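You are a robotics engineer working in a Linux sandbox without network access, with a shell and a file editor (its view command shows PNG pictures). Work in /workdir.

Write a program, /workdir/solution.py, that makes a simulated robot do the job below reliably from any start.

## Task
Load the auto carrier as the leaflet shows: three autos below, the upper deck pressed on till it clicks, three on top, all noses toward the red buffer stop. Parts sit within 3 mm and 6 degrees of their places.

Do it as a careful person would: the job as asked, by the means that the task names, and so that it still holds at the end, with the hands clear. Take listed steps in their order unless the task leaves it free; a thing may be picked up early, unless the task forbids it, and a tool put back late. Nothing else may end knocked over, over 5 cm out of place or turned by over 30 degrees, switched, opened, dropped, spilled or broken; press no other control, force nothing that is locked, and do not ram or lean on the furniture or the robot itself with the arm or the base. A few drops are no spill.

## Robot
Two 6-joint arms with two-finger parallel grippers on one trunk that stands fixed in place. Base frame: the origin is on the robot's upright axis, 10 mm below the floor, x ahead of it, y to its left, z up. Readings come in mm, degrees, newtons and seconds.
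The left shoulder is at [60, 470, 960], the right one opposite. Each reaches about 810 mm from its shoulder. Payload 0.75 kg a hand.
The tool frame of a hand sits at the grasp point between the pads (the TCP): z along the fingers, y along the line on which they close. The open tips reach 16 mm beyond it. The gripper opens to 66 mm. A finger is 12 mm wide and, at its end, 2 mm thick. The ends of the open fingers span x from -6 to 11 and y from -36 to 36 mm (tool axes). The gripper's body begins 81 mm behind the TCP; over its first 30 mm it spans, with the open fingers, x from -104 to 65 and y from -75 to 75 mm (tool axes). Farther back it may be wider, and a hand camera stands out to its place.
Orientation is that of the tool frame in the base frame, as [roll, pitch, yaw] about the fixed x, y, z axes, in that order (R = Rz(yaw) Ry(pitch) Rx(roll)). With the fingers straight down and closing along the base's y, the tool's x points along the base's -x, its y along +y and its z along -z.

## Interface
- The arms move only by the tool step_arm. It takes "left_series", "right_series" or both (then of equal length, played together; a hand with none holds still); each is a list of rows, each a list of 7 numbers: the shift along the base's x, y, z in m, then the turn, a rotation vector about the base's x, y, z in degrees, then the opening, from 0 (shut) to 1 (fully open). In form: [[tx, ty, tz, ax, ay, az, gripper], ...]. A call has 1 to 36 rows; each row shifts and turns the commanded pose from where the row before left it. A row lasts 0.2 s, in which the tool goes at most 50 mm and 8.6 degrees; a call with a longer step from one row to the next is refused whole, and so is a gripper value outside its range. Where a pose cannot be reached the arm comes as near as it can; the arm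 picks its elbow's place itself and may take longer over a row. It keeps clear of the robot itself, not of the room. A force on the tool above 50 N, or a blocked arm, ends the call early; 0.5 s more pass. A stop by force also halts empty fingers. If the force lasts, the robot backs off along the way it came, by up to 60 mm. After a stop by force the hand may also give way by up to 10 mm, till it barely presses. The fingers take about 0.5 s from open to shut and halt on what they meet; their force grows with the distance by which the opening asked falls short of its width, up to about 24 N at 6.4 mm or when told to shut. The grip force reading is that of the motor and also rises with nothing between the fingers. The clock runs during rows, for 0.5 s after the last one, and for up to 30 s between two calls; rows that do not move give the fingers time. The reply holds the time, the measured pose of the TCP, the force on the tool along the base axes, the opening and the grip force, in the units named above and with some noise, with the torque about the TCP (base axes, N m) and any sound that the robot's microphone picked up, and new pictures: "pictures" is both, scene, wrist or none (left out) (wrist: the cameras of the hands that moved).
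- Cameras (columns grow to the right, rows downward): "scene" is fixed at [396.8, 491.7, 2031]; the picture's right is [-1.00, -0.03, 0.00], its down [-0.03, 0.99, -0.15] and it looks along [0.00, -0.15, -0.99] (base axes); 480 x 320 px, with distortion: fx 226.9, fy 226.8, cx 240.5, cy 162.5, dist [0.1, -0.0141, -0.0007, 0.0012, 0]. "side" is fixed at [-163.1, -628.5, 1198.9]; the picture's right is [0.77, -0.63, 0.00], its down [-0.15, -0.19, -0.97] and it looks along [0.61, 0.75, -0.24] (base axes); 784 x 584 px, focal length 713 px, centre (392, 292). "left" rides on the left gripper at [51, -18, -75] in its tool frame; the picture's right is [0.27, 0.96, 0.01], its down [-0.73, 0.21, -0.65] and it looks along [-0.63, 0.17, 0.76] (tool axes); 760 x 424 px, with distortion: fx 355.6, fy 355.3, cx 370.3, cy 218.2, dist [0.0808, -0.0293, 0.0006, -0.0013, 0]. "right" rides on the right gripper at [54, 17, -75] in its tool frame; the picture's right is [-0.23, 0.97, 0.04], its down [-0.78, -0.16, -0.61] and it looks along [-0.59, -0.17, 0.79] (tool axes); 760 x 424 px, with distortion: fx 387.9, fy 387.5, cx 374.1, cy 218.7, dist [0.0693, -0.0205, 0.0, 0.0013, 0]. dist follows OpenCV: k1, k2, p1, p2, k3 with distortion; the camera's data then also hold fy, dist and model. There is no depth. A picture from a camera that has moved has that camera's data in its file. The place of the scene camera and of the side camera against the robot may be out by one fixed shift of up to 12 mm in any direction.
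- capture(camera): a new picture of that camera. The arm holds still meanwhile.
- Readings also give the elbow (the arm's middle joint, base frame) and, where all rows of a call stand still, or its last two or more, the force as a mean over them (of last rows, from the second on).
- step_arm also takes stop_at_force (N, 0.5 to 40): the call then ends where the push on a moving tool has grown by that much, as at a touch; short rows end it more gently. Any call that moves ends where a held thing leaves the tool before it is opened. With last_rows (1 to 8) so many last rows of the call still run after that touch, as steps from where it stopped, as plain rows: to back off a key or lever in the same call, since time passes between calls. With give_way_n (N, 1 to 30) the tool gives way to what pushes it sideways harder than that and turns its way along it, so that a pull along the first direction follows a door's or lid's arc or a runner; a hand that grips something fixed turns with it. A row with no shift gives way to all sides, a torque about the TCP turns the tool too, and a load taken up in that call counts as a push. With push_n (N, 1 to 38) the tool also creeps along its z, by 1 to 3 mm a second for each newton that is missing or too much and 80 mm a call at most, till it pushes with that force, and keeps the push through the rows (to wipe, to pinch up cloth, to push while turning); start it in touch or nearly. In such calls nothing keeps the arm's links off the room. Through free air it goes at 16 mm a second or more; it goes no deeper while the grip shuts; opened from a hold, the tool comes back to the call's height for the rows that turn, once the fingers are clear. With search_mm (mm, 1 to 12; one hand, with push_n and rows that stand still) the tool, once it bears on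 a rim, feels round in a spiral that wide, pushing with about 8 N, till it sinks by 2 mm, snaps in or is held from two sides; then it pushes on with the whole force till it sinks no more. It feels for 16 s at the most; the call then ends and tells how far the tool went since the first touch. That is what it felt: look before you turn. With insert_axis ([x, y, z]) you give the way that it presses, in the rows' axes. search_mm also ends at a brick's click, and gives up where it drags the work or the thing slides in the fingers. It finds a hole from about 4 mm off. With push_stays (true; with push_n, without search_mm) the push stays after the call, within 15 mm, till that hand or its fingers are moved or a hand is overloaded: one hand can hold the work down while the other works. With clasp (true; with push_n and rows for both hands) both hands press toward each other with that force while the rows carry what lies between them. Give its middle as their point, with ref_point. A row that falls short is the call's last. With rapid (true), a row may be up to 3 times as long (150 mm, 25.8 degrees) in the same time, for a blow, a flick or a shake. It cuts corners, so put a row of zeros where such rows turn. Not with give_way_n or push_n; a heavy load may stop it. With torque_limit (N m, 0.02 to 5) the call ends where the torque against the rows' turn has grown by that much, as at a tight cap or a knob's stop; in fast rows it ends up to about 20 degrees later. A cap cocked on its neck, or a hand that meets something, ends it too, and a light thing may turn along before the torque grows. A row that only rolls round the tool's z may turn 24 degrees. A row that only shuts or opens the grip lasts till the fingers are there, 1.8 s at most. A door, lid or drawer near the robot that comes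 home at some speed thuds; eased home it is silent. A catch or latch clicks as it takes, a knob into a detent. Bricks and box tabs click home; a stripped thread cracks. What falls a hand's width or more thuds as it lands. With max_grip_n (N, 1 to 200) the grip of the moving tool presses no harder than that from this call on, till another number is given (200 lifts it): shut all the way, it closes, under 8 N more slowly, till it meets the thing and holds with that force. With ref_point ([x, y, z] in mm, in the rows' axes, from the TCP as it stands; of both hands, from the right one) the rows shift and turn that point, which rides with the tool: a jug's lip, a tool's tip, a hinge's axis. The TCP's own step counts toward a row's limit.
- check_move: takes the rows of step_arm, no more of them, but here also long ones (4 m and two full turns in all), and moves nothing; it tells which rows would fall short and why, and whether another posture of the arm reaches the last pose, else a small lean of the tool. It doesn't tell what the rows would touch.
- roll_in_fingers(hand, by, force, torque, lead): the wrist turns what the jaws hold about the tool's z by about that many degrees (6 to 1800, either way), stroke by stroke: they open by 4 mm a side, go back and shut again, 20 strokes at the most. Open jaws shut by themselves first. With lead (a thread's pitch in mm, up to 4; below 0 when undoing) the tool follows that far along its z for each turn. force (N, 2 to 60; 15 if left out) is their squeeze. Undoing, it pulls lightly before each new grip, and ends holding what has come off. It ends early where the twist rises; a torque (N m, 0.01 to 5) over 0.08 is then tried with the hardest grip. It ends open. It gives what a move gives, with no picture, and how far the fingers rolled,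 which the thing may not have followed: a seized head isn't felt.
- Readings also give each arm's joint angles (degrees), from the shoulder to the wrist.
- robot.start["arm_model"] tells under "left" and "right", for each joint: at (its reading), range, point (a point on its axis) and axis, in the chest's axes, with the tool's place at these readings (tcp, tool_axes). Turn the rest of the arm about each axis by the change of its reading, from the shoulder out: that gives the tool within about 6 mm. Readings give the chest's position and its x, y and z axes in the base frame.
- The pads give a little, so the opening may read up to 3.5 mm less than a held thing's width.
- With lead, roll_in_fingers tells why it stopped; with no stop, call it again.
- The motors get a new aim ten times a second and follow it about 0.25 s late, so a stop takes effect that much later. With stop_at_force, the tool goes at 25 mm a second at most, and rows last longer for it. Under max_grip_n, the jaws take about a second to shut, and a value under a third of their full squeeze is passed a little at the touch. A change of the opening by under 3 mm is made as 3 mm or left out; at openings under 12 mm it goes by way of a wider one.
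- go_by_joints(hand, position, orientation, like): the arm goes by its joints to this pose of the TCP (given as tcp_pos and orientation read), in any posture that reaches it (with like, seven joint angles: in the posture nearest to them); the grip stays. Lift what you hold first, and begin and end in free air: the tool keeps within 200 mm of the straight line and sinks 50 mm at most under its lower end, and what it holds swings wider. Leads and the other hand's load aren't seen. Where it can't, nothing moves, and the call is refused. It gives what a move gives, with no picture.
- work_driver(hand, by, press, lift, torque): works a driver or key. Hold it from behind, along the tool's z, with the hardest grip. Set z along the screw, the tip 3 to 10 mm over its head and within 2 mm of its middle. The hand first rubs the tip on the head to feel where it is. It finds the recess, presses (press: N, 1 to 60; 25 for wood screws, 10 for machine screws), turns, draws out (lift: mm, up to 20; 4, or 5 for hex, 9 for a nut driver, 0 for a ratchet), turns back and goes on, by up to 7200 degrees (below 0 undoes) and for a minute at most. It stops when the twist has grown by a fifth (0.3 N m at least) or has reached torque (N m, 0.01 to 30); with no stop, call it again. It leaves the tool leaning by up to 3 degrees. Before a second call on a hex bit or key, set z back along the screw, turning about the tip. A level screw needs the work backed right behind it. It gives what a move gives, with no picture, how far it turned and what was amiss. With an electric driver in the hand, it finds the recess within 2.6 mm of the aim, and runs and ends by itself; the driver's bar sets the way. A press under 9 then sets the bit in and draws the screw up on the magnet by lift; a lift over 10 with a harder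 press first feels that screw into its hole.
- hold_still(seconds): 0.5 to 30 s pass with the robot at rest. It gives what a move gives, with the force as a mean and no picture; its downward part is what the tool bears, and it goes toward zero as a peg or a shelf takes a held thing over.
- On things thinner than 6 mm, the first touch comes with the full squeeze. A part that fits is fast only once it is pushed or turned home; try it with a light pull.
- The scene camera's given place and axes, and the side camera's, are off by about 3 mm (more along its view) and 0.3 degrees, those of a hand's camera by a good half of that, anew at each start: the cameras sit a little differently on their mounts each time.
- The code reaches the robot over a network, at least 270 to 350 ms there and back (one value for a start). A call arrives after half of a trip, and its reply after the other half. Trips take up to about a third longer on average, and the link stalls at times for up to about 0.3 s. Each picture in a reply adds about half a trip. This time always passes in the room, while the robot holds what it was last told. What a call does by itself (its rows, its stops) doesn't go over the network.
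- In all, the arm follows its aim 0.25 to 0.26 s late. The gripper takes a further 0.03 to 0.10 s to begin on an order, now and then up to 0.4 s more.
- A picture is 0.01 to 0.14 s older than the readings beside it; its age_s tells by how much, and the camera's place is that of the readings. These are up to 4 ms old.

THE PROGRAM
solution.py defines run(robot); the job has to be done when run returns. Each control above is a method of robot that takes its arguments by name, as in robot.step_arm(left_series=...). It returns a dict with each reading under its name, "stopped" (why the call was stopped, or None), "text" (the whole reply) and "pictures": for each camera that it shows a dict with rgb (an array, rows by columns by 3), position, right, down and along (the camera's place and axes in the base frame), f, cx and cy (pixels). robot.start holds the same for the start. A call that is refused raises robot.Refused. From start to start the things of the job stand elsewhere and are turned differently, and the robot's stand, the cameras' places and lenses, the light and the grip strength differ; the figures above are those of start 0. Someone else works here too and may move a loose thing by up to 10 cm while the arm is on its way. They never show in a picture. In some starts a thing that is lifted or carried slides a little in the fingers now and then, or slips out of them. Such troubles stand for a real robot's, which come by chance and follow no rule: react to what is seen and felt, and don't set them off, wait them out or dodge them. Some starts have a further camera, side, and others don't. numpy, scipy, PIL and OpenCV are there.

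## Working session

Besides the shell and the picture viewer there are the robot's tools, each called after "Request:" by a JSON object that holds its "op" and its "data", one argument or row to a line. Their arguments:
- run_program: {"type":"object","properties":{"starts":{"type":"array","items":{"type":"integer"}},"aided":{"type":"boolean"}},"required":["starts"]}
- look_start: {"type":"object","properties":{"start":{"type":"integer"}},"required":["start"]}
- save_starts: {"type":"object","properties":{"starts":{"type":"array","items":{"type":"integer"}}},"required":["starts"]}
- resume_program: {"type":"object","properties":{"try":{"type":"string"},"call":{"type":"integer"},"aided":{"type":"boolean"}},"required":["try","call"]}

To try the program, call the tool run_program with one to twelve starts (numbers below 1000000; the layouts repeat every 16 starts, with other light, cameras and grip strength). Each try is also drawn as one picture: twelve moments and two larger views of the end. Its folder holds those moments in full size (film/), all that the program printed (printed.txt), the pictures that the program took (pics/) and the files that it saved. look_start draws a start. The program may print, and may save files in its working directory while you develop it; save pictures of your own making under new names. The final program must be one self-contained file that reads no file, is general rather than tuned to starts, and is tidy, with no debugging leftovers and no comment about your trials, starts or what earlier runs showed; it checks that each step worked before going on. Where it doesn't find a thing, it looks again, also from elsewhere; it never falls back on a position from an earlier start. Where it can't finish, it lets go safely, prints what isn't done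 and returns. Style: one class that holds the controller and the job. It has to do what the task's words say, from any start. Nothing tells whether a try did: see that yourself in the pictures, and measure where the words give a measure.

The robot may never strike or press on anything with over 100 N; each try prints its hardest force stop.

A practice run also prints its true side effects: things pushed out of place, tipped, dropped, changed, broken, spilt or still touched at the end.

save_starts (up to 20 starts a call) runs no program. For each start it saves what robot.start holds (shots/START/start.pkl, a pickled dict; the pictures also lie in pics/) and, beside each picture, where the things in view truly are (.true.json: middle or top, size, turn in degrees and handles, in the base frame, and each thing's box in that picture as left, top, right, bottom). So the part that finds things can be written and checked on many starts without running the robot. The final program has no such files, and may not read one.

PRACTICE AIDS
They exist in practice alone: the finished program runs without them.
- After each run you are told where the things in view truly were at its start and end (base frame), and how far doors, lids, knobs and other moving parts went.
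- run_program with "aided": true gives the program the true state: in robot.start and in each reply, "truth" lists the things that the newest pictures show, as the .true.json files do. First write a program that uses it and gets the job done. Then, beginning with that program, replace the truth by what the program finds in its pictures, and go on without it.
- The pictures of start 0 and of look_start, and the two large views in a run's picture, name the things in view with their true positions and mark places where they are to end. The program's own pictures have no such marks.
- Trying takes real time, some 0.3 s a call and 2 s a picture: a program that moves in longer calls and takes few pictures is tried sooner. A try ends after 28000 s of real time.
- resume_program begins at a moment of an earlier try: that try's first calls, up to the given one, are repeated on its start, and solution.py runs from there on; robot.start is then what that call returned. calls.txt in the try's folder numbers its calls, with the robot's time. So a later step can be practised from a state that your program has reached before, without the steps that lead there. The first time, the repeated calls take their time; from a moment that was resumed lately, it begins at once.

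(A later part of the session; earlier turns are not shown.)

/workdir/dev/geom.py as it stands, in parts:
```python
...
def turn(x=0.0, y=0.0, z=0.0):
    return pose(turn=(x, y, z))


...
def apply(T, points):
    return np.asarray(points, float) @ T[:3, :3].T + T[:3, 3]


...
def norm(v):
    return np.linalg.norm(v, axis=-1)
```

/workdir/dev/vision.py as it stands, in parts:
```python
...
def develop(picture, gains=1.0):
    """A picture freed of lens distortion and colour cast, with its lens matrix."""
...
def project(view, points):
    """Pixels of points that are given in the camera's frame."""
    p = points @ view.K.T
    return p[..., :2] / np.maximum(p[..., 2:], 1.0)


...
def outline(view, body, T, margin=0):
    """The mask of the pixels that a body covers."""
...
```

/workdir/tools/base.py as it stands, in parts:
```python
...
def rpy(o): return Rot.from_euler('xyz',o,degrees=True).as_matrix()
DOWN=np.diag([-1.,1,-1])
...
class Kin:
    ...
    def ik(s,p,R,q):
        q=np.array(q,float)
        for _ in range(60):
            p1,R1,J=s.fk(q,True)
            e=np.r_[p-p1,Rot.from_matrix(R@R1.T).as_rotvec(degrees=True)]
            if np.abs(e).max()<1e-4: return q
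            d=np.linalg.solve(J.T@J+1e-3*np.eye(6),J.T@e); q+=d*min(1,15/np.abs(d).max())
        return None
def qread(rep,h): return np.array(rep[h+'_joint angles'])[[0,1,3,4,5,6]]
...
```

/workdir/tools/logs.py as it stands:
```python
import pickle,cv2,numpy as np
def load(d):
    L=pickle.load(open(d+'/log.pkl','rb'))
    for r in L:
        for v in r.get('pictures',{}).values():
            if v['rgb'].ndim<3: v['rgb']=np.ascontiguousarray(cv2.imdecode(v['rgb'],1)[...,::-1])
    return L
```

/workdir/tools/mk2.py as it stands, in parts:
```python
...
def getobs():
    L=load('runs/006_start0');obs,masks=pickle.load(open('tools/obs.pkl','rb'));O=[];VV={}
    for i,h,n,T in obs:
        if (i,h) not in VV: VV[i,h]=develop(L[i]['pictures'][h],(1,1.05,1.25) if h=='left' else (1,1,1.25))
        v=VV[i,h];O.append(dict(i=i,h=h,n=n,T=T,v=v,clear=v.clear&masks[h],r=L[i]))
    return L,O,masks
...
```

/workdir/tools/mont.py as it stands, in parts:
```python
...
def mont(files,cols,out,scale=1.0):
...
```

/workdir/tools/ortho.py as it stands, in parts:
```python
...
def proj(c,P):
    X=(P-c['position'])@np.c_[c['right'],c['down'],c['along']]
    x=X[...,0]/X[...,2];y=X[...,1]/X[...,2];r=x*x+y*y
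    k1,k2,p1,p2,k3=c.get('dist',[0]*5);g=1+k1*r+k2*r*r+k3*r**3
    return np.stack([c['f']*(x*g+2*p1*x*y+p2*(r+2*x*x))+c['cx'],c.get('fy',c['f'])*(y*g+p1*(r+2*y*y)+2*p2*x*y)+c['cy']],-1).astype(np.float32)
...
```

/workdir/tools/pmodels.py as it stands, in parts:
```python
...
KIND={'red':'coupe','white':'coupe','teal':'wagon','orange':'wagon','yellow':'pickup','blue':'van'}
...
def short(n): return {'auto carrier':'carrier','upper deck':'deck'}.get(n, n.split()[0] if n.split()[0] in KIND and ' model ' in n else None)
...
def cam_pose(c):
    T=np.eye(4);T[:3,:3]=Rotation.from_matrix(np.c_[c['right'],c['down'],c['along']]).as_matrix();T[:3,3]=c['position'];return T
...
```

View /workdir/view/a.png

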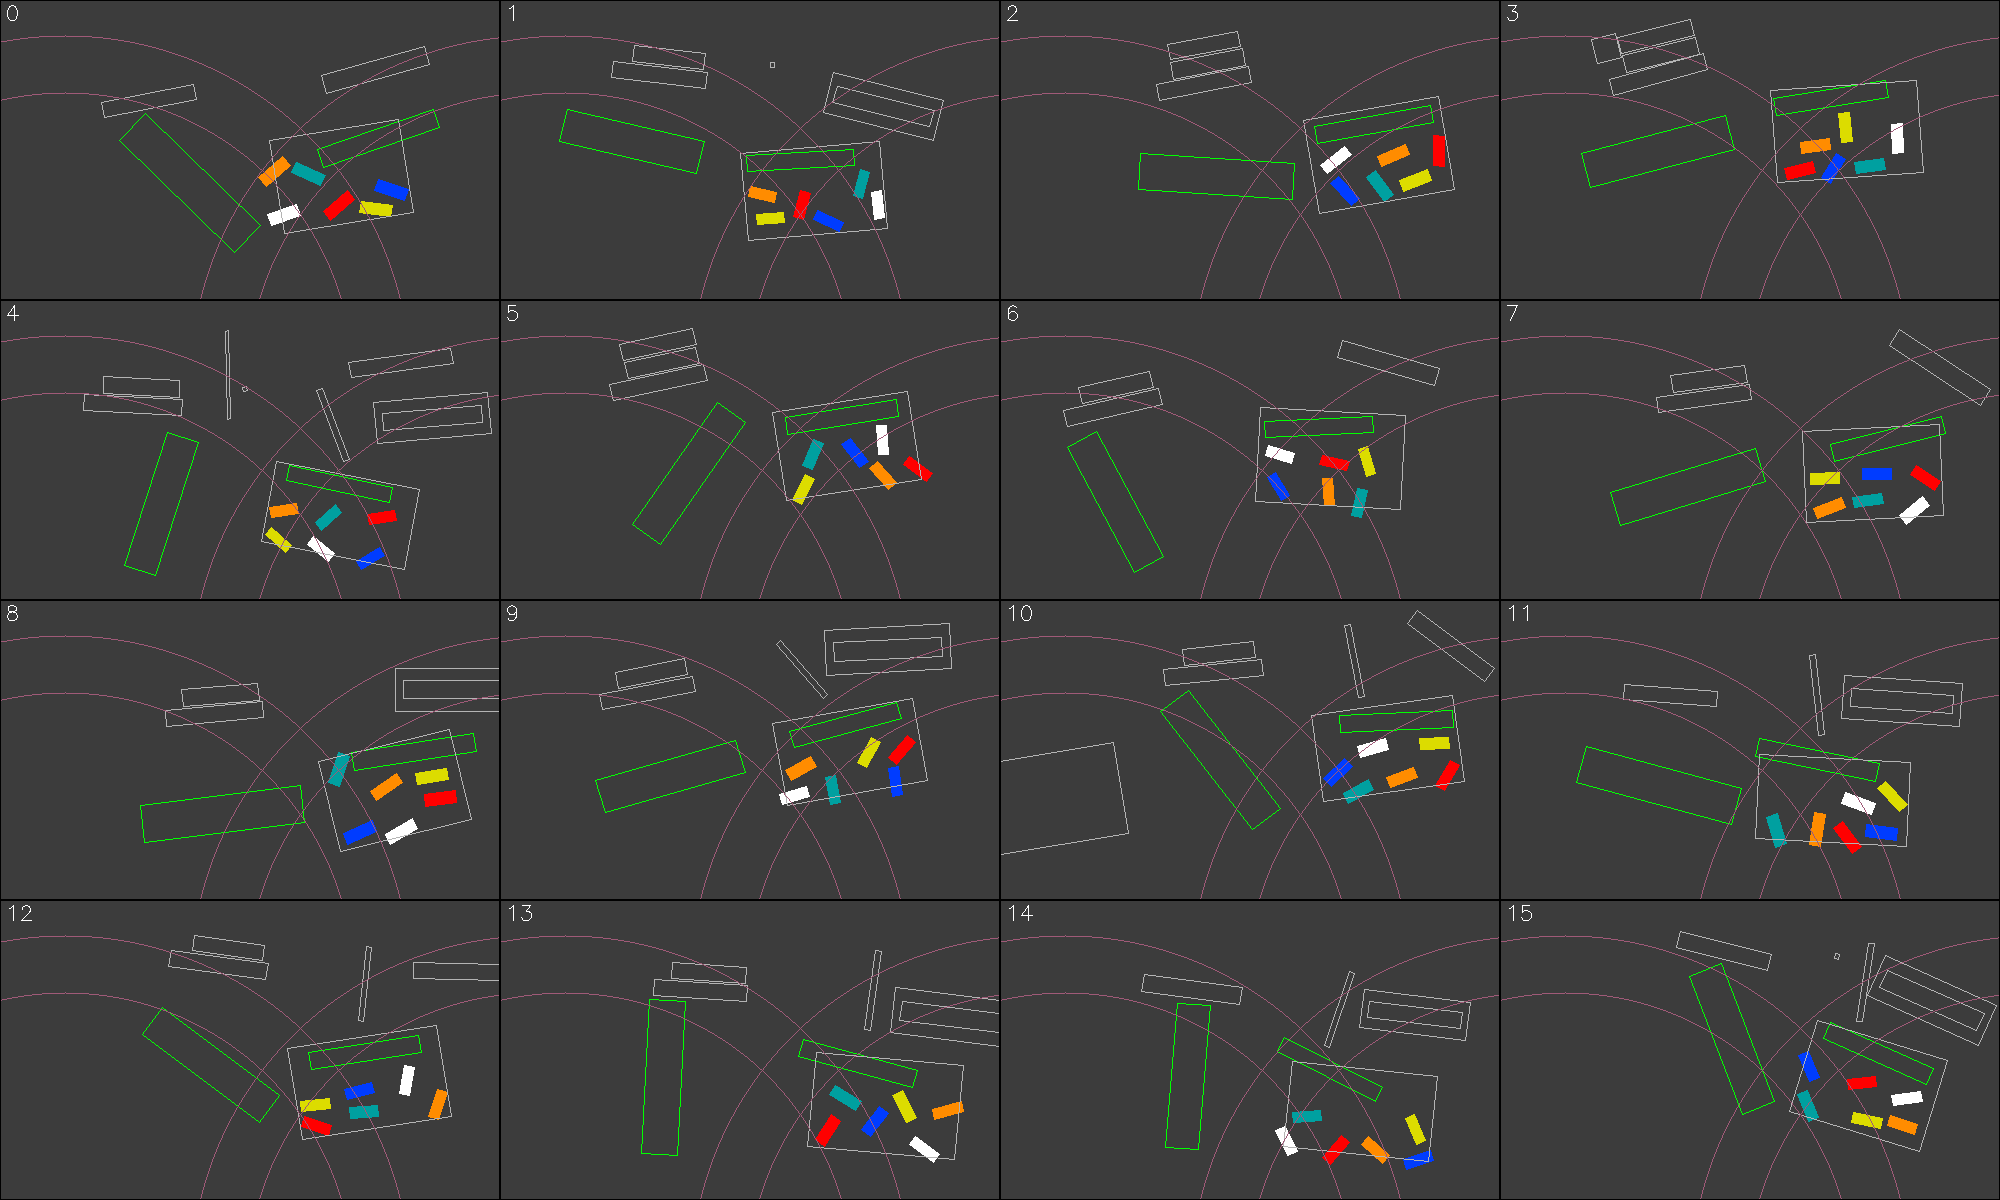

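```bash
cd /workdir && export OMP_NUM_THREADS=1 OPENBLAS_NUM_THREADS=1 && python3 - <<'EOF'
import sys,pickle; sys.path[:0]=['tools','dev']
from geom import *; from mont import mont; from ortho import proj
ims=[]
for s in range(32):
    st=pickle.load(open(f'shots/{s}/start.pkl','rb'))
    c=st['pictures'].get('side')
    if c is None: continue
    for h in('left','right'):
        P=np.array(st[h+'_tcp_pos'])+[0,0,80];d=norm(P-c['position'])
        u,v=proj(c,P);r=int(150*c['f']/d)
        if r<u<784-r and r<v<584-r: ims.append((d,cv2.resize(cv2.convertScaleAbs(c['rgb'][int(v)-r:int(v)+r,int(u)-r:int(u)+r,::-1],alpha=1.8),(400,400),interpolation=cv2.INTER_CUBIC)))
ims.sort(key=lambda a:a[0]);mont([i for _,i in ims[:15]],5,'view/a.png')
EOF
```

```text
(no output)
```

View /workdir/view/a.png

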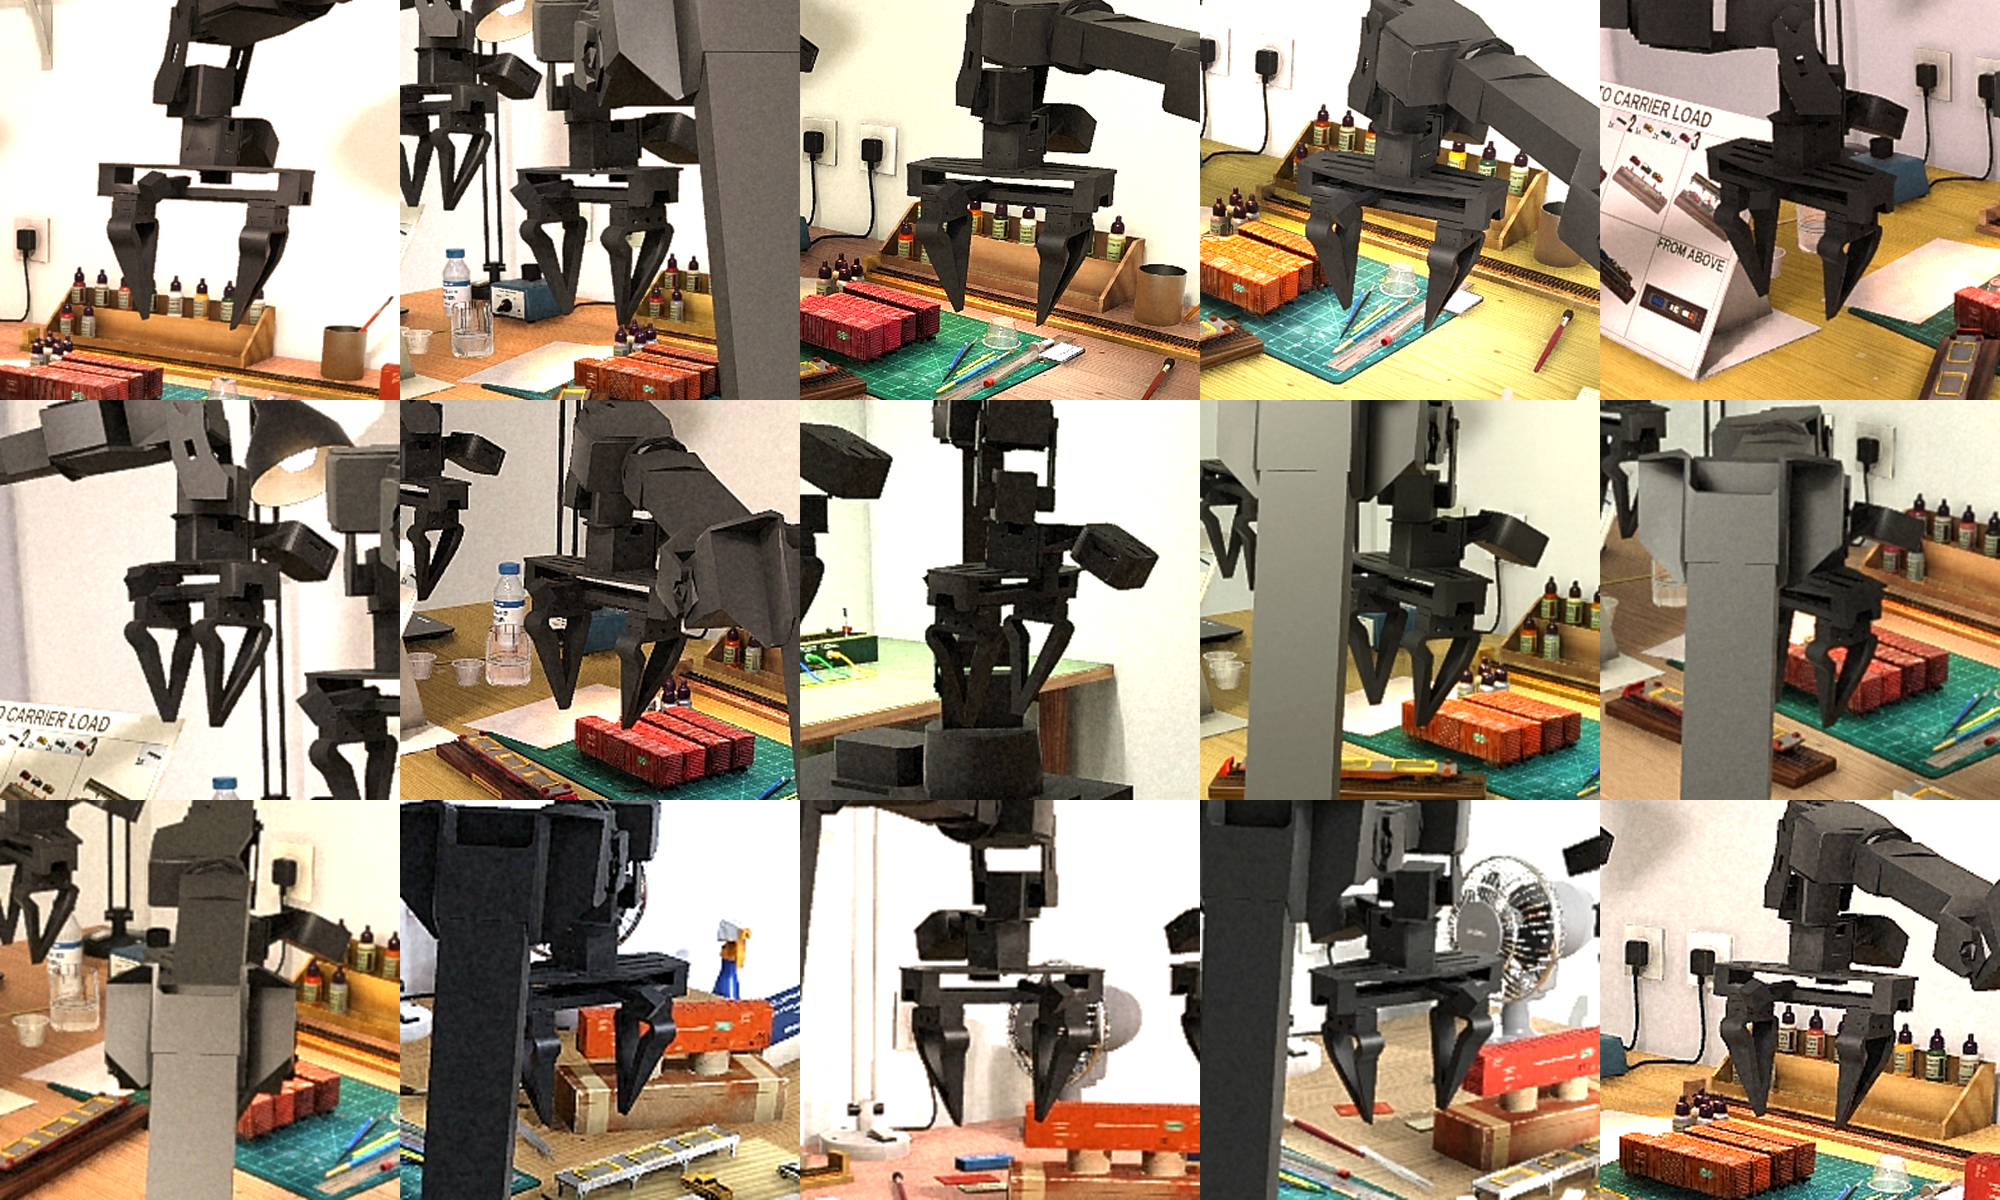

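```bash
cd /workdir && export OMP_NUM_THREADS=1 OPENBLAS_NUM_THREADS=1 && cat > tools/fing.py <<'EOF'
import sys,time,json,os; sys.path[:0]=['tools','dev']
from mk2 import *
from base import rpy
from scipy.optimize import minimize
def toolT(r,h):
    T=np.eye(4);T[:3,:3]=rpy(r[h+'_orientation']);T[:3,3]=r[h+'_tcp_pos'];return T
O=[]
for s in range(32):
    st=pickle.load(open(f'shots/{s}/start.pkl','rb'))
    for h in('left','right'):
        v=develop(st['pictures'][h]);O.append(dict(v=v,T=inv(cam_pose(st['pictures'][h]))@toolT(st,h),w=st[h+'_gripper_width']))
for r in load('runs/003_start0'):
    for h in('left','right'):
        if h in r['pictures'] and h+'_tcp_pos' in r and r[h+'_gripper_width']<60:
            O.append(dict(v=develop(r['pictures'][h]),T=inv(cam_pose(r['pictures'][h]))@toolT(r,h),w=r[h+'_gripper_width']))
def fingers(x,w):
    a=x.reshape(-1,3)
    return Record(solids=[np.array([(sx*p[0],e*(w/2+p[1]),p[2]) for p in a[i] for sx in(1,-1)]) for e in(1,-1) for i in (slice(0,6),slice(2,8))])
x0=np.array([6,0,16, 6,2,16, 25,0,-45, 25,8,-45, 10,18,-25, 10,34,-50, 15,0,-81,15,30,-81.])
if __name__=='__main__':
    for o in O:
        g=cv2.GaussianBlur(o['v'].rgb.max(2),(0,0),1);m=outline(o['v'],fingers(x0,o['w']),o['T'])>0
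        th=np.sqrt(np.percentile(g[m],60)*np.median(g[~m]));d=(g<th)
        o['gain']=cv2.resize(np.where(d,1,-.6).astype(np.float32)*o['v'].clear,None,fx=.5,fy=.5,interpolation=cv2.INTER_AREA)
        K=o['v'].K.copy();K[:2]*=.5;K[:2,2]-=.25;o['h']=Record(K=K,clear=o['gain'])
    def cost(x): return -np.mean([(o['gain']*outline(o['h'],fingers(x,o['w']),o['T'])).sum() for o in O[::1]])
    x=x0.copy();c=cost(x)
    for st in(3,3,2,2,1,1,.5,.5):
        for i in range(len(x)):
            if i in(2,5,20,23): continue
            for sg in(1,-1):
                while True:
                    y=x.copy();y[i]+=sg*st;d=cost(y)
                    if d<c-.5: x,c=y,d
                    else: break
        print(c,x)
    ims=[]
    for o in O[:64:7]+O[64:]:
        im=np.clip(o['v'].rgb[...,::-1]*1.5,0,255).astype(np.uint8).copy()
        cv2.drawContours(im,cv2.findContours(outline(o['v'],fingers(x,o['w']),o['T']),0,1)[0],-1,(0,255,0));ims.append(im)
    mont(ims[-12:],3,'view/a.png',.85)
EOF
time python3 tools/fing.py
```

```text
-18710.893 [ 12.   9.  16.   3.   2.  16.  16.   3. -42.  25.   5. -42.  10.  18. -25.  16.  34. -50.   0.   3. -81.  15.  15. -81.]
-19109.828 [  9.   6.  16.   6.   2.  16.  16.   3. -42.  25.   8. -42.  10.  18. -25.  19.  34. -50.   9.   3. -81.  15.  12. -81.]
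-19223.752 [  7.   8.  16.   8.   2.  16.  16.   3. -42.  25.   6. -44.  10.  18. -25.  19.  36. -50.   9.   3. -81.  15.  12. -81.]
-19256.885 [  5.  12.  16.   6.   2.  16.  16.   3. -42.  25.   6. -42.  10.  18. -25.  19.  38. -50.   9.   3. -81.  15.  12. -81.]
-19273.064 [  5.  11.  16.   7.   2.  16.  16.   4. -42.  25.   6. -41.  10.  18. -25.  19.  38. -48.  10.   3. -81.  15.  12. -81.]
-19284.873 [  5.  10.  16.   7.   2.  16.  16.   4. -42.  24.   6. -40.  10.  18. -25.  19.  38. -48.  10.   1. -81.  15.  12. -81.]
-19303.07 [  5.   10.   16.    7.5   1.5  16.   16.    3.5 -42.   24.    7.  -39.5  10.   18.  -25.   19.   38.  -48.   10.    1.  -81.   15.   12.  -81. ]
-19306.941 [  5.   10.   16.    7.    1.   16.   16.    3.5 -42.   24.    7.  -39.5  10.   18.  -25.   19.   38.  -48.   10.    1.  -81.   15.   12.  -81. ]
real	0m4.681s
user	0m4.469s
sys	0m0.421s
```

View /workdir/view/a.png

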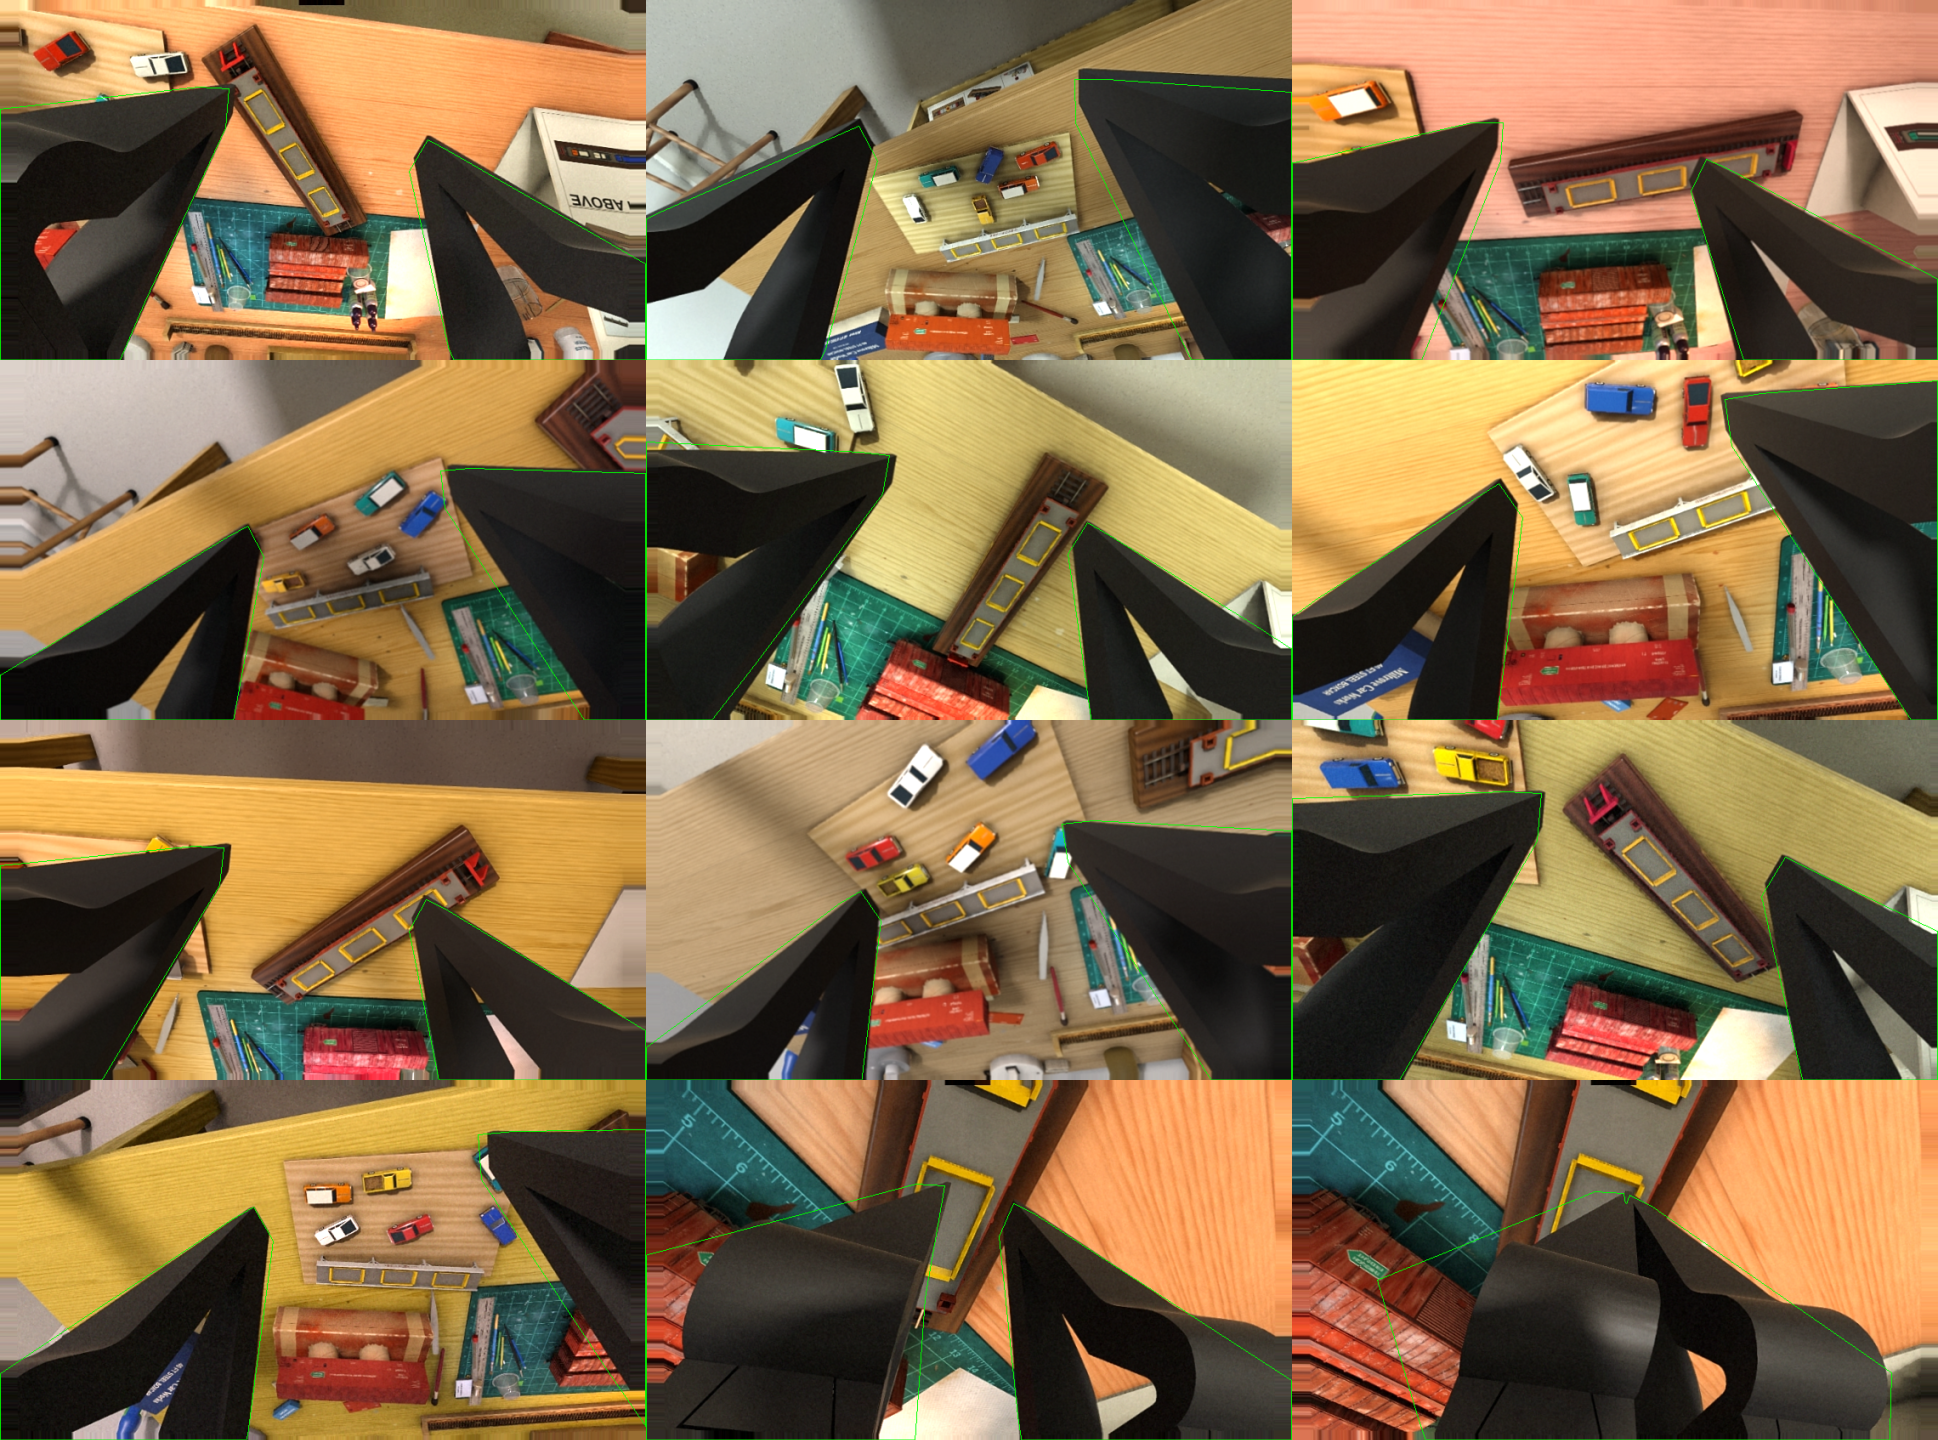

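```bash
cd /workdir && export OMP_NUM_THREADS=1 OPENBLAS_NUM_THREADS=1 && python3 - <<'EOF'
import sys,pickle; sys.path[:0]=['tools','dev']
from geom import *
from base import *
np.set_printoptions(suppress=True,precision=2,linewidth=220)
L=pickle.load(open('runs/006_start0/log.pkl','rb'))
K={h:Kin(L[0]['arm_model'][h],np.array([0,0,960.])) for h in('left','right')}
d=np.array([.22,.78,.3,.2,.08,.2])
for h,rg in(('left',range(1,55)),('right',range(55,152))):
  prev=None
  for i in rg:
    r=L[i]
    q=K[h].ik(np.array(r[h+'_tcp_pos']),rpy(r[h+'_orientation']),qread(r,h));c=K[h].ik(*r['cmd'][h],q)
    if prev is not None and i%3==0 and np.abs(q-prev).max()>1: print(h[0],i,'%.0f'%r['time_s'],'bias',q-c+d*np.sign(q-prev),q.round(0))
    prev=q
print(L[5]['text']);print({k:v for k,v in L[3]['pictures']['left'].items() if k!='rgb'}); print([k for k in L[5]])
EOF
```

```text
l 3 7 bias [ 0.01 -0.14  0.62 -0.71 -0.22  1.03] [32. 29. 83. 29. 76. 69.]
l 6 12 bias [ 0.07  0.29  0.92 -0.63 -0.38  0.06] [ 61.  30.  80. -25.  78. 113.]
l 9 18 bias [ 0.05 -0.34  1.49 -0.29 -1.09  0.64] [19. 36. 71. 26. 87. 60.]
l 12 24 bias [-0.12  0.02  1.66 -0.88 -0.75  0.78] [ 46.  26.  87. -27.  69. 103.]
l 15 29 bias [-0.06  0.33  1.18 -0.51 -0.74  0.11] [ 34.  28.  85. -27.  65.  91.]
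l 18 35 bias [-0.9  -0.27  0.73  1.97  0.29 -2.33] [ 49.   6. 117.  -2.  32.   7.]
l 21 40 bias [-0.41 -0.03  0.8   2.15  0.6  -1.97] [ 30.   8. 115.  13.  33. -24.]
l 24 45 bias [-0.9   0.61  0.07  1.73  1.14 -1.64] [ 15.  14. 106.  20.  40. -43.]
l 27 52 bias [-0.81  1.3  -1.13  1.21  1.58 -1.43] [ 62.  30.  82. -27.  81. -64.]
l 30 58 bias [-0.35  1.22 -1.04 -0.01  2.19  0.65] [  33.   26.   87.   25.   75. -110.]
l 33 63 bias [-0.7   1.2  -1.16  1.2   1.94 -1.64] [ 48.  25.  90. -31.  72. -75.]
l 36 69 bias [-0.25  1.25 -0.98 -0.1   2.14  0.56] [  19.   33.   75.   22.   85. -120.]
l 39 75 bias [-0.01  1.23 -1.45  1.37  2.4  -1.66] [ 35.  26.  88. -32.  66. -85.]
l 42 81 bias [-0.31  0.87  0.09 -0.4   1.7   0.27] [   9.   44.   56.   20.   96. -125.]
l 45 92 bias [ 0.15  0.44 -0.43 -3.71  1.55  3.98] [ 27.   7. 117.  15.  29. 152.]
l 48 97 bias [ 0.22 -0.    0.49 -2.81  0.67  2.97] [ 13.  14. 108.  25.  36. 132.]
l 51 106 bias [ 0.35 -0.18  0.02 -0.71  0.63 -0.43] [ 44. -14. 114. -20.  85. 106.]
r 57 119 bias [ 0.55  0.32  0.79 -0.45 -0.05 -0.35] [ 60.  47.  46. -24.  95. 109.]
r 60 125 bias [-0.41 -0.22  0.06  1.83  0.75 -1.48] [51. 17. 99. -6. 41. 15.]
r 63 132 bias [-0.27  1.65 -2.13  1.11  2.71 -1.12] [ 61.  46.  50. -26.  97. -69.]
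r 66 137 bias [-0.46  1.78 -2.31 -0.21  3.22  0.57] [ 35.  38.  65.  25.  83. -99.]
r 69 144 bias [ 0.28  0.26 -1.32 -1.04  3.49  1.16] [  50.   16.  102.  -10.   36. -162.]
r 72 153 bias [-0.16 -0.45  2.11  0.2  -1.1  -0.14] [49. 37. 61.  0. 82. 53.]
r 75 161 bias [-0.01  1.23 -3.49 -0.4   4.23  0.4 ] [  48.   38.   59.   -0.   85. -127.]
r 78 172 bias [ 0.76  0.45 -0.58 -2.95  1.82  2.72] [ 43.  33.  75.  12.  47. 152.]
r 81 181 bias [-0.62 -0.95  0.13  1.5   1.23 -1.03] [ 44.  33.  73.  13.  53. -26.]
r 84 185 bias [-0.89  0.53 -0.89  1.13  2.4  -0.9 ] [ 32.  12. 106.  27.  50. -65.]
r 87 192 bias [-0.04  0.98 -1.56  1.88  3.2  -1.61] [ 57.  14. 103. -32.  56. -97.]
r 90 197 bias [ 0.01  1.61 -1.75 -0.6   2.79  0.97] [  33.   43.   54.   16.  104. -137.]
r 93 208 bias [ 0.49 -0.58 -0.1  -2.53  0.68  2.6 ] [ 31.  12. 107.  31.  47. 110.]
r 96 214 bias [-0.22 -0.75  2.54  0.02 -1.34  0.26] [ 33.  47.  48.  21. 107.  44.]
r 99 219 bias [ 0.09 -0.71  0.7   0.45 -0.23 -0.38] [ 56.  16. 100. -27.  56.  77.]
r 102 226 bias [-0.37  1.21 -1.28  1.    3.16 -0.28] [ 43.  24.  83.   1.  76. -84.]
r 105 235 bias [ 0.23 -1.49  0.79 -0.8  -0.2   0.18] [43. 26. 81. -1. 74. 96.]
r 108 242 bias [-0.55  0.25 -0.69  1.2   2.53 -0.64] [ 28.  12. 106.  24.  48. -56.]
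r 111 248 bias [-0.09  0.9  -1.43  1.9   3.03 -1.69] [ 51.  18.  98. -32.  61. -93.]
r 114 254 bias [ 0.06  2.04 -2.49 -0.53  3.32  1.06] [  27.   44.   53.   17.  103. -132.]
r 117 264 bias [ 0.07 -0.18 -0.54 -2.74  1.    2.96] [ 26.  13. 107.  28.  43. 118.]
r 120 270 bias [ 0.22 -0.8   2.55  0.09 -1.27  0.28] [ 26.  47.  48.  23. 105.  49.]
r 123 276 bias [ 0.12 -0.58  0.93  0.07 -0.19 -0.34] [ 50.  20.  94. -27.  60.  82.]
r 126 283 bias [-0.31  1.57 -1.68  1.02  2.96 -0.4 ] [ 37.  27.  79.   1.  76. -78.]
r 129 291 bias [ 0.47  0.12  0.58 -1.12  0.3   0.49] [ 37.  27.  78.  -1.  76. 102.]
r 132 298 bias [-0.28 -0.25  0.29  1.64  0.71 -1.41] [26. 16. 98. -4. 38. 10.]
r 135 302 bias [-0.18  0.56  0.38  1.65 -0.04 -1.82] [ 39.  19.  93. -13.  41.  27.]
r 138 307 bias [-0.18 -0.18  1.19  1.18 -0.21 -1.36] [ 49.  26.  82. -19.  48.  39.]
r 141 314 bias [-0.36  1.76 -1.84  0.32  2.7   1.08] [ 18.  45.  48.  30.  90. -92.]
r 144 319 bias [ 0.    2.46 -3.07  0.36  3.42  0.85] [ 27.  48.  44.  30.  87. -83.]
r 147 326 bias [ 0.29  1.19 -1.98 -0.5   3.74  0.43] [  36.   26.   83.  -13.   47. -156.]
r 150 330 bias [ 0.67  1.16 -0.93 -0.05  3.22 -0.12] [  47.   31.   73.  -17.   53. -145.]
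time_s: 10.8
left_tcp_pos: [352.6, 109.5, 955.9]
left_orientation: [178.9, 25.3, -135.1]
left_ft_force: [-4.6, 7.2, -1.8]
left_wrist_torque: [0.01, 0.14, -0.12]
left_gripper_width: 65.9
left_finger_force: 0.0
left_joint angles: [61.0, 27.4, 0.0, 74.7, -24.0, 86.7, 109.3]
left_elbow: [153.0, 302.8, 1199.0]
right_tcp_pos: [332.3, -299.1, 1005.2]
right_orientation: [179.5, -0.4, 179.8]
right_ft_force: [6.4, 5.1, 2.0]
right_wrist_torque: [-0.12, 0.08, -0.1]
right_gripper_width: 65.9
right_finger_force: 0.2
right_joint angles: [31.7, -6.0, 0.0, 107.5, 0.7, 78.6, 31.7]
right_elbow: [84.1, -455.1, 1265.0]
left joints allow a turn about the tool's z of: [280.0, -60.0]
chest position: [-0.1, 0.1, 960.1]
chest axes: [[1.0, 0.0, 0.0], [0.0, 1.0, 0.0], [0.0, 0.0, 1.0]]
{'position': array([405.3, 132.9, 996.3]), 'right': array([-0.86,  0.49,  0.13]), 'down': array([0.51, 0.84, 0.21]), 'along': array([-0.  ,  0.25, -0.97]), 'f': 355.6, 'cx': 370.3, 'cy': 218.2, 'fy': 355.3, 'dist': array([ 0.08, -0.03,  0.  , -0.  ,  0.  ]), 'model': 'radial', 'age_s': 0.042}
['stopped', 'text', 'time_s', 'left_tcp_pos', 'left_orientation', 'left_ft_force', 'left_wrist_torque', 'left_gripper_width', 'left_finger_force', 'left_joint angles', 'left_elbow', 'right_tcp_pos', 'right_orientation', 'right_ft_force', 'right_wrist_torque', 'right_gripper_width', 'right_finger_force', 'right_joint angles', 'right_elbow', "left joints allow a turn about the tool's z of", 'chest position', 'chest axes', 'truth', 'pictures', 'tag', 'cmd']
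```

```bash
cd /workdir && export OMP_NUM_THREADS=1 OPENBLAS_NUM_THREADS=1 && cat > tools/bias.py <<'EOF'
import sys,pickle; sys.path[:0]=['tools','dev']
from geom import *
from base import *
np.set_printoptions(suppress=True,precision=2,linewidth=220)
L=pickle.load(open('runs/006_start0/log.pkl','rb'))
K={h:Kin(L[0]['arm_model'][h],np.array([0,0,960.])) for h in('left','right')}
for h,rg in(('left',range(0,55)),('right',range(54,152))):
  Q=[K[h].ik(np.array(L[i][h+'_tcp_pos']),rpy(L[i][h+'_orientation']),qread(L[i],h)) for i in rg]
  E=[(L[i],Q[k],Q[k]-Q[k-1]) for k,i in enumerate(rg) if k and L[i]['pictures']]
  def res(x,show=False):
    R=[]
    for r,q,dq in E:
        c=K[h].ik(r['cmd'][h][0]+x[:3],r['cmd'][h][1]@turn(*x[3:6])[:3,:3],q)
        e=(q-c+x[6:12]*np.sign(dq)-x[12:18])*(np.abs(dq)>1)
        if show: print(e,q.round(),dq.round())
        R.append(e)
    return np.r_[np.concatenate(R),(x[6:12]-[.22,.78,.3,.2,.08,.2])*2,x[12:18]*.1]
  r=least_squares(res,np.r_[np.ones(6)*.1,np.ones(12)*.1],diff_step=1e-2);res(r.x,True)
  print(h,r.x,L[0][h+'_orientation'],r.fun[:-12].reshape(-1,6).std(0))
for s in range(0,32,2):
    st=pickle.load(open(f'shots/{s}/start.pkl','rb'));print(st['left_tcp_pos'],st['left_orientation'],st['right_tcp_pos'],st['right_orientation'])
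EOF
python3 tools/bias.py
```

```text
[-0.    0.13 -0.65 -0.43  0.6   0.51] [32. 29. 83. 29. 76. 69.] [-0.  3.  5.  1. -8. -4.]
[-0.    0.06  0.05  0.   -0.34 -0.15] [ 61.  30.  80. -25.  78. 113.] [-0.  3.  6. -1. -9.  4.]
[ 0.    0.08 -0.26 -0.   -0.07  0.5 ] [19. 36. 71. 26. 87. 60.] [-0.  2.  7.  0. -9. -4.]
[-0.   -0.01  0.55 -0.13 -0.46  0.58] [ 46.  26.  87. -27.  69. 103.] [-0.  2.  7. -2. -9.  5.]
[-0.    0.42 -0.17  0.14 -0.12  0.01] [ 34.  28.  85. -27.  65.  91.] [-0.  4.  5. -1. -9.  4.]
[-0.   -0.36  0.31  0.    0.13 -0.  ] [ 49.   6. 117.  -2.  32.   7.] [ -0.   4.   6.  -0. -11.  -0.]
[ 0.   -0.25  0.51  0.16 -0.17 -0.04] [ 30.   8. 115.  13.  33. -24.] [ -0.   5.   5.   3. -11.  -4.]
[-0.    0.2  -0.12  0.08  0.03 -0.06] [ 15.  14. 106.  20.  40. -43.] [ -0.   5.   4.   3. -10.  -5.]
[-0.    0.32 -0.26  0.   -0.1  -0.23] [ 62.  30.  82. -27.  81. -64.] [-0.  4.  5. -1. -8.  4.]
[-0.    0.08 -0.28 -0.11  0.16  0.24] [  33.   26.   87.   25.   75. -110.] [-0.  2.  6.  1. -9. -4.]
[-0.    0.27 -0.3   0.05  0.1  -0.2 ] [ 48.  25.  90. -31.  72. -75.] [-0.  3.  5. -2. -8.  5.]
[-0.    0.03 -0.16 -0.    0.07  0.14] [  19.   33.   75.   22.   85. -120.] [-0.  3.  6.  1. -9. -4.]
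[ 0.    0.28 -0.57  0.24  0.43 -0.13] [ 35.  26.  88. -32.  66. -85.] [ 0.  2.  6. -2. -8.  5.]
[-0.   -0.    1.11 -0.   -0.41 -0.14] [   9.   44.   56.   20.   96. -125.] [ -0.   0.  10.  -0. -10.  -4.]
[-0.    0.17 -0.15  0.14  0.28 -0.27] [ 27.   7. 117.  15.  29. 152.] [ -0.   4.   5.   4. -11.  -4.]
[-0.   -0.22  0.47  0.07  0.09 -0.17] [ 13.  14. 108.  25.  36. 132.] [-0.  5.  4.  5. -9. -6.]
[ 0.21 -0.02  0.   -0.18 -0.12  0.04] [ 16. -20. 107.   0.  94.  46.] [  3. -34.  -1. -24.  58. -85.]
[ 0.18 -0.18 -0.17  0.01 -0.01  0.12] [ 17. -31. 111. -13.  92.  60.] [  1. -11.   4. -13.  -2.  14.]
[-0.38 -0.47  0.22 -0.   -0.23 -0.49] [ 44. -14. 114. -20.  85. 106.] [27. 17.  2. -7. -7. 46.]
[-0.01 -0.53 -0.15 -0.04  0.14 -0.26] [ 37. -31. 127. -25.  87.  98.] [ -7. -18.  14.  -5.   2.  -8.]
left [-3.37  1.    6.97  0.91 -0.62  0.13  0.22  0.41  0.3   0.24  0.07  0.45 -0.16  1.22 -0.24 -0.01  0.09 -0.03] [179.1, -0.7, 179.9] [0.11 0.26 0.41 0.14 0.26 0.27]
[ 0.   -0.04 -0.25 -0.    0.01  0.76] [35. 40. 66. 30. 77. 78.] [ 0.  2.  2.  1. -5. -2.]
[ 0.    0.08  0.09  0.   -0.22  0.21] [ 60.  49.  51. -24.  90. 112.] [ 0.  1.  4. -0. -6.  3.]
[-0.   -0.27  0.51 -0.   -0.11  0.  ] [ 51.  19. 103.  -7.  34.  16.] [-0.  2.  4. -1. -7.  1.]
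[-0.    0.22 -0.06  0.   -0.03  0.18] [ 61.  48.  53. -26.  92. -67.] [-0.  2.  3.  0. -5.  2.]
[-0.    0.   -0.41 -0.    0.13  0.2 ] [  35.   39.   69.   26.   78. -101.] [-0.  1.  4.  1. -5. -2.]
[-0.    0.03 -0.34  0.08  0.01 -0.37] [  50.   18.  105.  -12.   30. -161.] [ 0.  2.  3. -2. -6.  2.]
[-0.   -0.3   0.85  0.   -0.57  0.  ] [49. 39. 65.  0. 75. 54.] [-0.  2.  4.  0. -6.  0.]
[-0.   -0.    0.94 -0.   -0.24  0.  ] [  48.   39.   65.   -0.   78. -127.] [-0.  0.  6.  0. -7. -0.]
[-0.   -0.    0.37 -0.32 -0.05  0.16] [ 43.  34.  78.  14.  42. 150.] [-0.  1.  3.  2. -6. -1.]
[-0.   -0.31  0.29 -0.    0.19 -0.01] [ 44.  35.  76.  13.  47. -28.] [ 0.  2.  3.  1. -6. -2.]
[-0.    0.23  0.03  0.27  0.02 -0.73] [ 32.  15. 110.  30.  44. -70.] [-0.  2.  4.  3. -6. -5.]
[-0.   -0.13 -0.3   0.03  0.09 -0.06] [ 57.  17. 106. -35.  51. -94.] [ 0.  3.  2. -3. -5.  3.]
[ 0.    0.26 -0.79 -0.    0.44  0.19] [  33.   46.   56.   16.   99. -139.] [ 0.  2.  2.  0. -5. -2.]
[ 0.    0.02  0.06  0.13 -0.13 -0.49] [ 31.  15. 110.  34.  41. 105.] [ 0.  3.  3.  4. -6. -5.]
[-0.    0.05  0.59 -0.   -0.7  -0.12] [ 33.  49.  52.  20. 101.  42.] [ 0.  2.  4. -1. -6. -2.]
[-0.   -0.19 -0.16  0.46 -0.43 -0.71] [ 56.  19. 103. -29.  50.  81.] [-0.  2.  3. -3. -6.  3.]
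[-0.   -0.06 -0.2  -0.    0.36  0.  ] [ 43.  27.  85.   1.  70. -84.] [-0.  2.  3.  0. -6. -0.]
[-0.   -0.07  0.15  0.   -0.4  -0.  ] [43. 28. 84. -1. 68. 96.] [ 0.  2.  3. -0. -6.  0.]
[ 0.   -0.04 -0.02 -0.24  0.04  0.22] [ 28.  14. 110.  27.  41. -61.] [ 0.  2.  4.  3. -7. -4.]
[-0.   -0.07 -0.09 -0.15  0.25  0.4 ] [ 51.  21. 100. -34.  56. -89.] [ 0.  3.  2. -2. -5.  4.]
[ 0.   -0.05 -0.07 -0.    0.04 -0.05] [  27.   45.   57.   17.   97. -134.] [ 0.  2.  4.  0. -5. -2.]
[ 0.    0.03  0.08  0.16 -0.32  0.03] [ 26.  15. 110.  32.  37. 114.] [ 0.  2.  4.  4. -6. -4.]
[ 0.    0.1  -0.06 -0.   -0.06 -0.09] [ 26.  49.  52.  22. 100.  47.] [ 0.  2.  3. -1. -5. -2.]
[-0.    0.04 -0.44  0.26  0.11 -0.41] [ 51.  22.  97. -29.  55.  86.] [ 0.  2.  3. -2. -5.  3.]
[-0.   -0.25 -0.02  0.    0.28 -0.  ] [ 37.  28.  83.   1.  71. -78.] [-0.  2.  4.  0. -6. -0.]
[-0.    0.02 -0.16 -0.    0.26  0.  ] [ 37.  30.  81.  -1.  70. 102.] [ 0.  2.  3. -0. -6.  0.]
[-0.   -0.07 -0.05 -0.76  0.31  0.92] [ 26.  19. 103.  -6.  28.  12.] [-0.  3.  5. -2. -9.  1.]
[-0.    0.1   0.05  0.01  0.29 -0.08] [ 39.  23.  97. -17.  32.  31.] [-0.  4.  4. -3. -8.  4.]
[ 0.    0.37 -0.56 -0.    0.64  0.27] [ 50.  30.  85. -22.  41.  44.] [ 0.  4.  3. -3. -8.  5.]
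[ 0.   -0.13  0.33 -0.   -0.39 -0.12] [ 18.  47.  55.  31.  82. -97.] [ 0.  2.  6.  0. -7. -5.]
[ 0.    0.44 -0.51 -0.    0.14  0.24] [ 27.  49.  51.  31.  79. -87.] [ 0.  2.  7.  0. -8. -4.]
[-0.    0.05 -0.29  0.17  0.31 -0.53] [  36.   28.   88.  -15.   38. -153.] [ 0.  2.  5. -2. -8.  2.]
[-0.   -0.04  0.44 -0.09 -0.28  0.  ] [  47.   34.   77.  -20.   45. -141.] [-0.  3.  4. -2. -8.  3.]
right [-0.24  1.3   9.38 -1.07 -0.79 -0.34  0.22  0.78  0.3   0.2   0.08  0.29  0.    1.    0.75  0.14 -0.01  0.2 ] [-179.0, -0.7, -179.5] [0.   0.17 0.38 0.19 0.3  0.34]
[294.0, 198.3, 1113.1] [179.1, -0.7, 179.9] [280.7, -64.5, 1053.0] [-179.0, -0.7, -179.5]
[329.8, 126.4, 1019.0] [178.9, -0.9, 179.8] [314.4, -728.0, 1011.2] [178.8, -1.1, 179.8]
[298.4, 191.0, 1135.4] [179.2, -0.8, 179.8] [348.0, -46.5, 1007.2] [-178.9, -0.7, -179.6]
[331.7, 256.0, 1074.9] [179.3, -0.9, 179.8] [350.0, -24.9, 1013.5] [-178.7, -0.9, -179.5]
[321.5, 146.8, 1024.3] [179.0, -0.8, 179.8] [359.7, -212.2, 1024.9] [-179.3, -0.9, -179.8]
[326.8, 134.3, 1018.2] [179.0, -0.6, 179.8] [331.5, -119.6, 1043.0] [-179.1, -0.8, -179.8]
[326.5, 136.4, 1037.8] [178.9, -0.8, 179.8] [322.7, -142.4, 1018.0] [-179.2, -0.8, -179.7]
[317.6, 155.7, 1022.1] [179.1, -0.8, 179.9] [322.9, -143.8, 1022.0] [-179.2, -0.8, -179.8]
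[306.6, 177.4, 1100.6] [179.0, -0.8, 179.7] [277.7, -78.1, 1090.9] [-179.0, -0.7, -179.7]
[338.3, 101.7, 1018.7] [178.9, -0.9, 179.8] [314.4, -161.0, 1050.5] [-179.1, -0.7, -179.6]
[409.5, 293.8, 1051.6] [179.5, -1.1, 179.9] [345.7, -63.3, 1007.1] [-178.9, -0.8, -179.6]
[317.9, 273.3, 1096.8] [179.2, -0.8, 179.7] [284.6, -41.3, 1078.4] [-178.8, -0.7, -179.4]
[318.2, 154.3, 1024.4] [179.1, -0.8, 179.9] [324.4, -138.9, 1049.3] [-179.1, -0.8, -179.7]
[276.0, 85.8, 1050.2] [178.9, -0.7, 179.7] [330.6, -122.2, 1018.1] [-179.2, -0.9, -179.7]
[339.1, 100.4, 1016.8] [178.9, -0.8, 179.7] [323.6, -139.8, 1017.8] [-179.0, -0.8, -179.7]
[333.4, 117.3, 1020.7] [178.9, -0.9, 179.7] [274.6, -90.8, 1076.6] [-178.9, -0.7, -179.9]
```

```bash
cd /workdir && export OMP_NUM_THREADS=1 OPENBLAS_NUM_THREADS=1
python3 - <<'EOF'
import sys; sys.path[:0]=['tools','dev']
from mk2 import *
L,O,masks=getobs()
ims=[]
for o in O:
    if short(o['r']['tag'])==o['n'] and o['n'] in KIND:
        v=o['v'];c=project(v,apply(o['T'],[0,0,8.]));r=int(36*v.K[0,0]/o['T'][2,3])
        im=cv2.getRectSubPix(np.clip(v.rgb[...,::-1]*1.4,0,255).astype(np.uint8),(2*r,2*r),tuple(c));ims.append(cv2.resize(im,(330,330),interpolation=cv2.INTER_CUBIC)[::-1,::-1])
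mont(ims[:24],6,'view/a.png')
mont([r['pictures']['left']['rgb'][::-1,::-1,::-1] for r in L if r['tag']=='leaflet'],2,'view/b.png',1.3)
EOF
```

```text
(no output)
```

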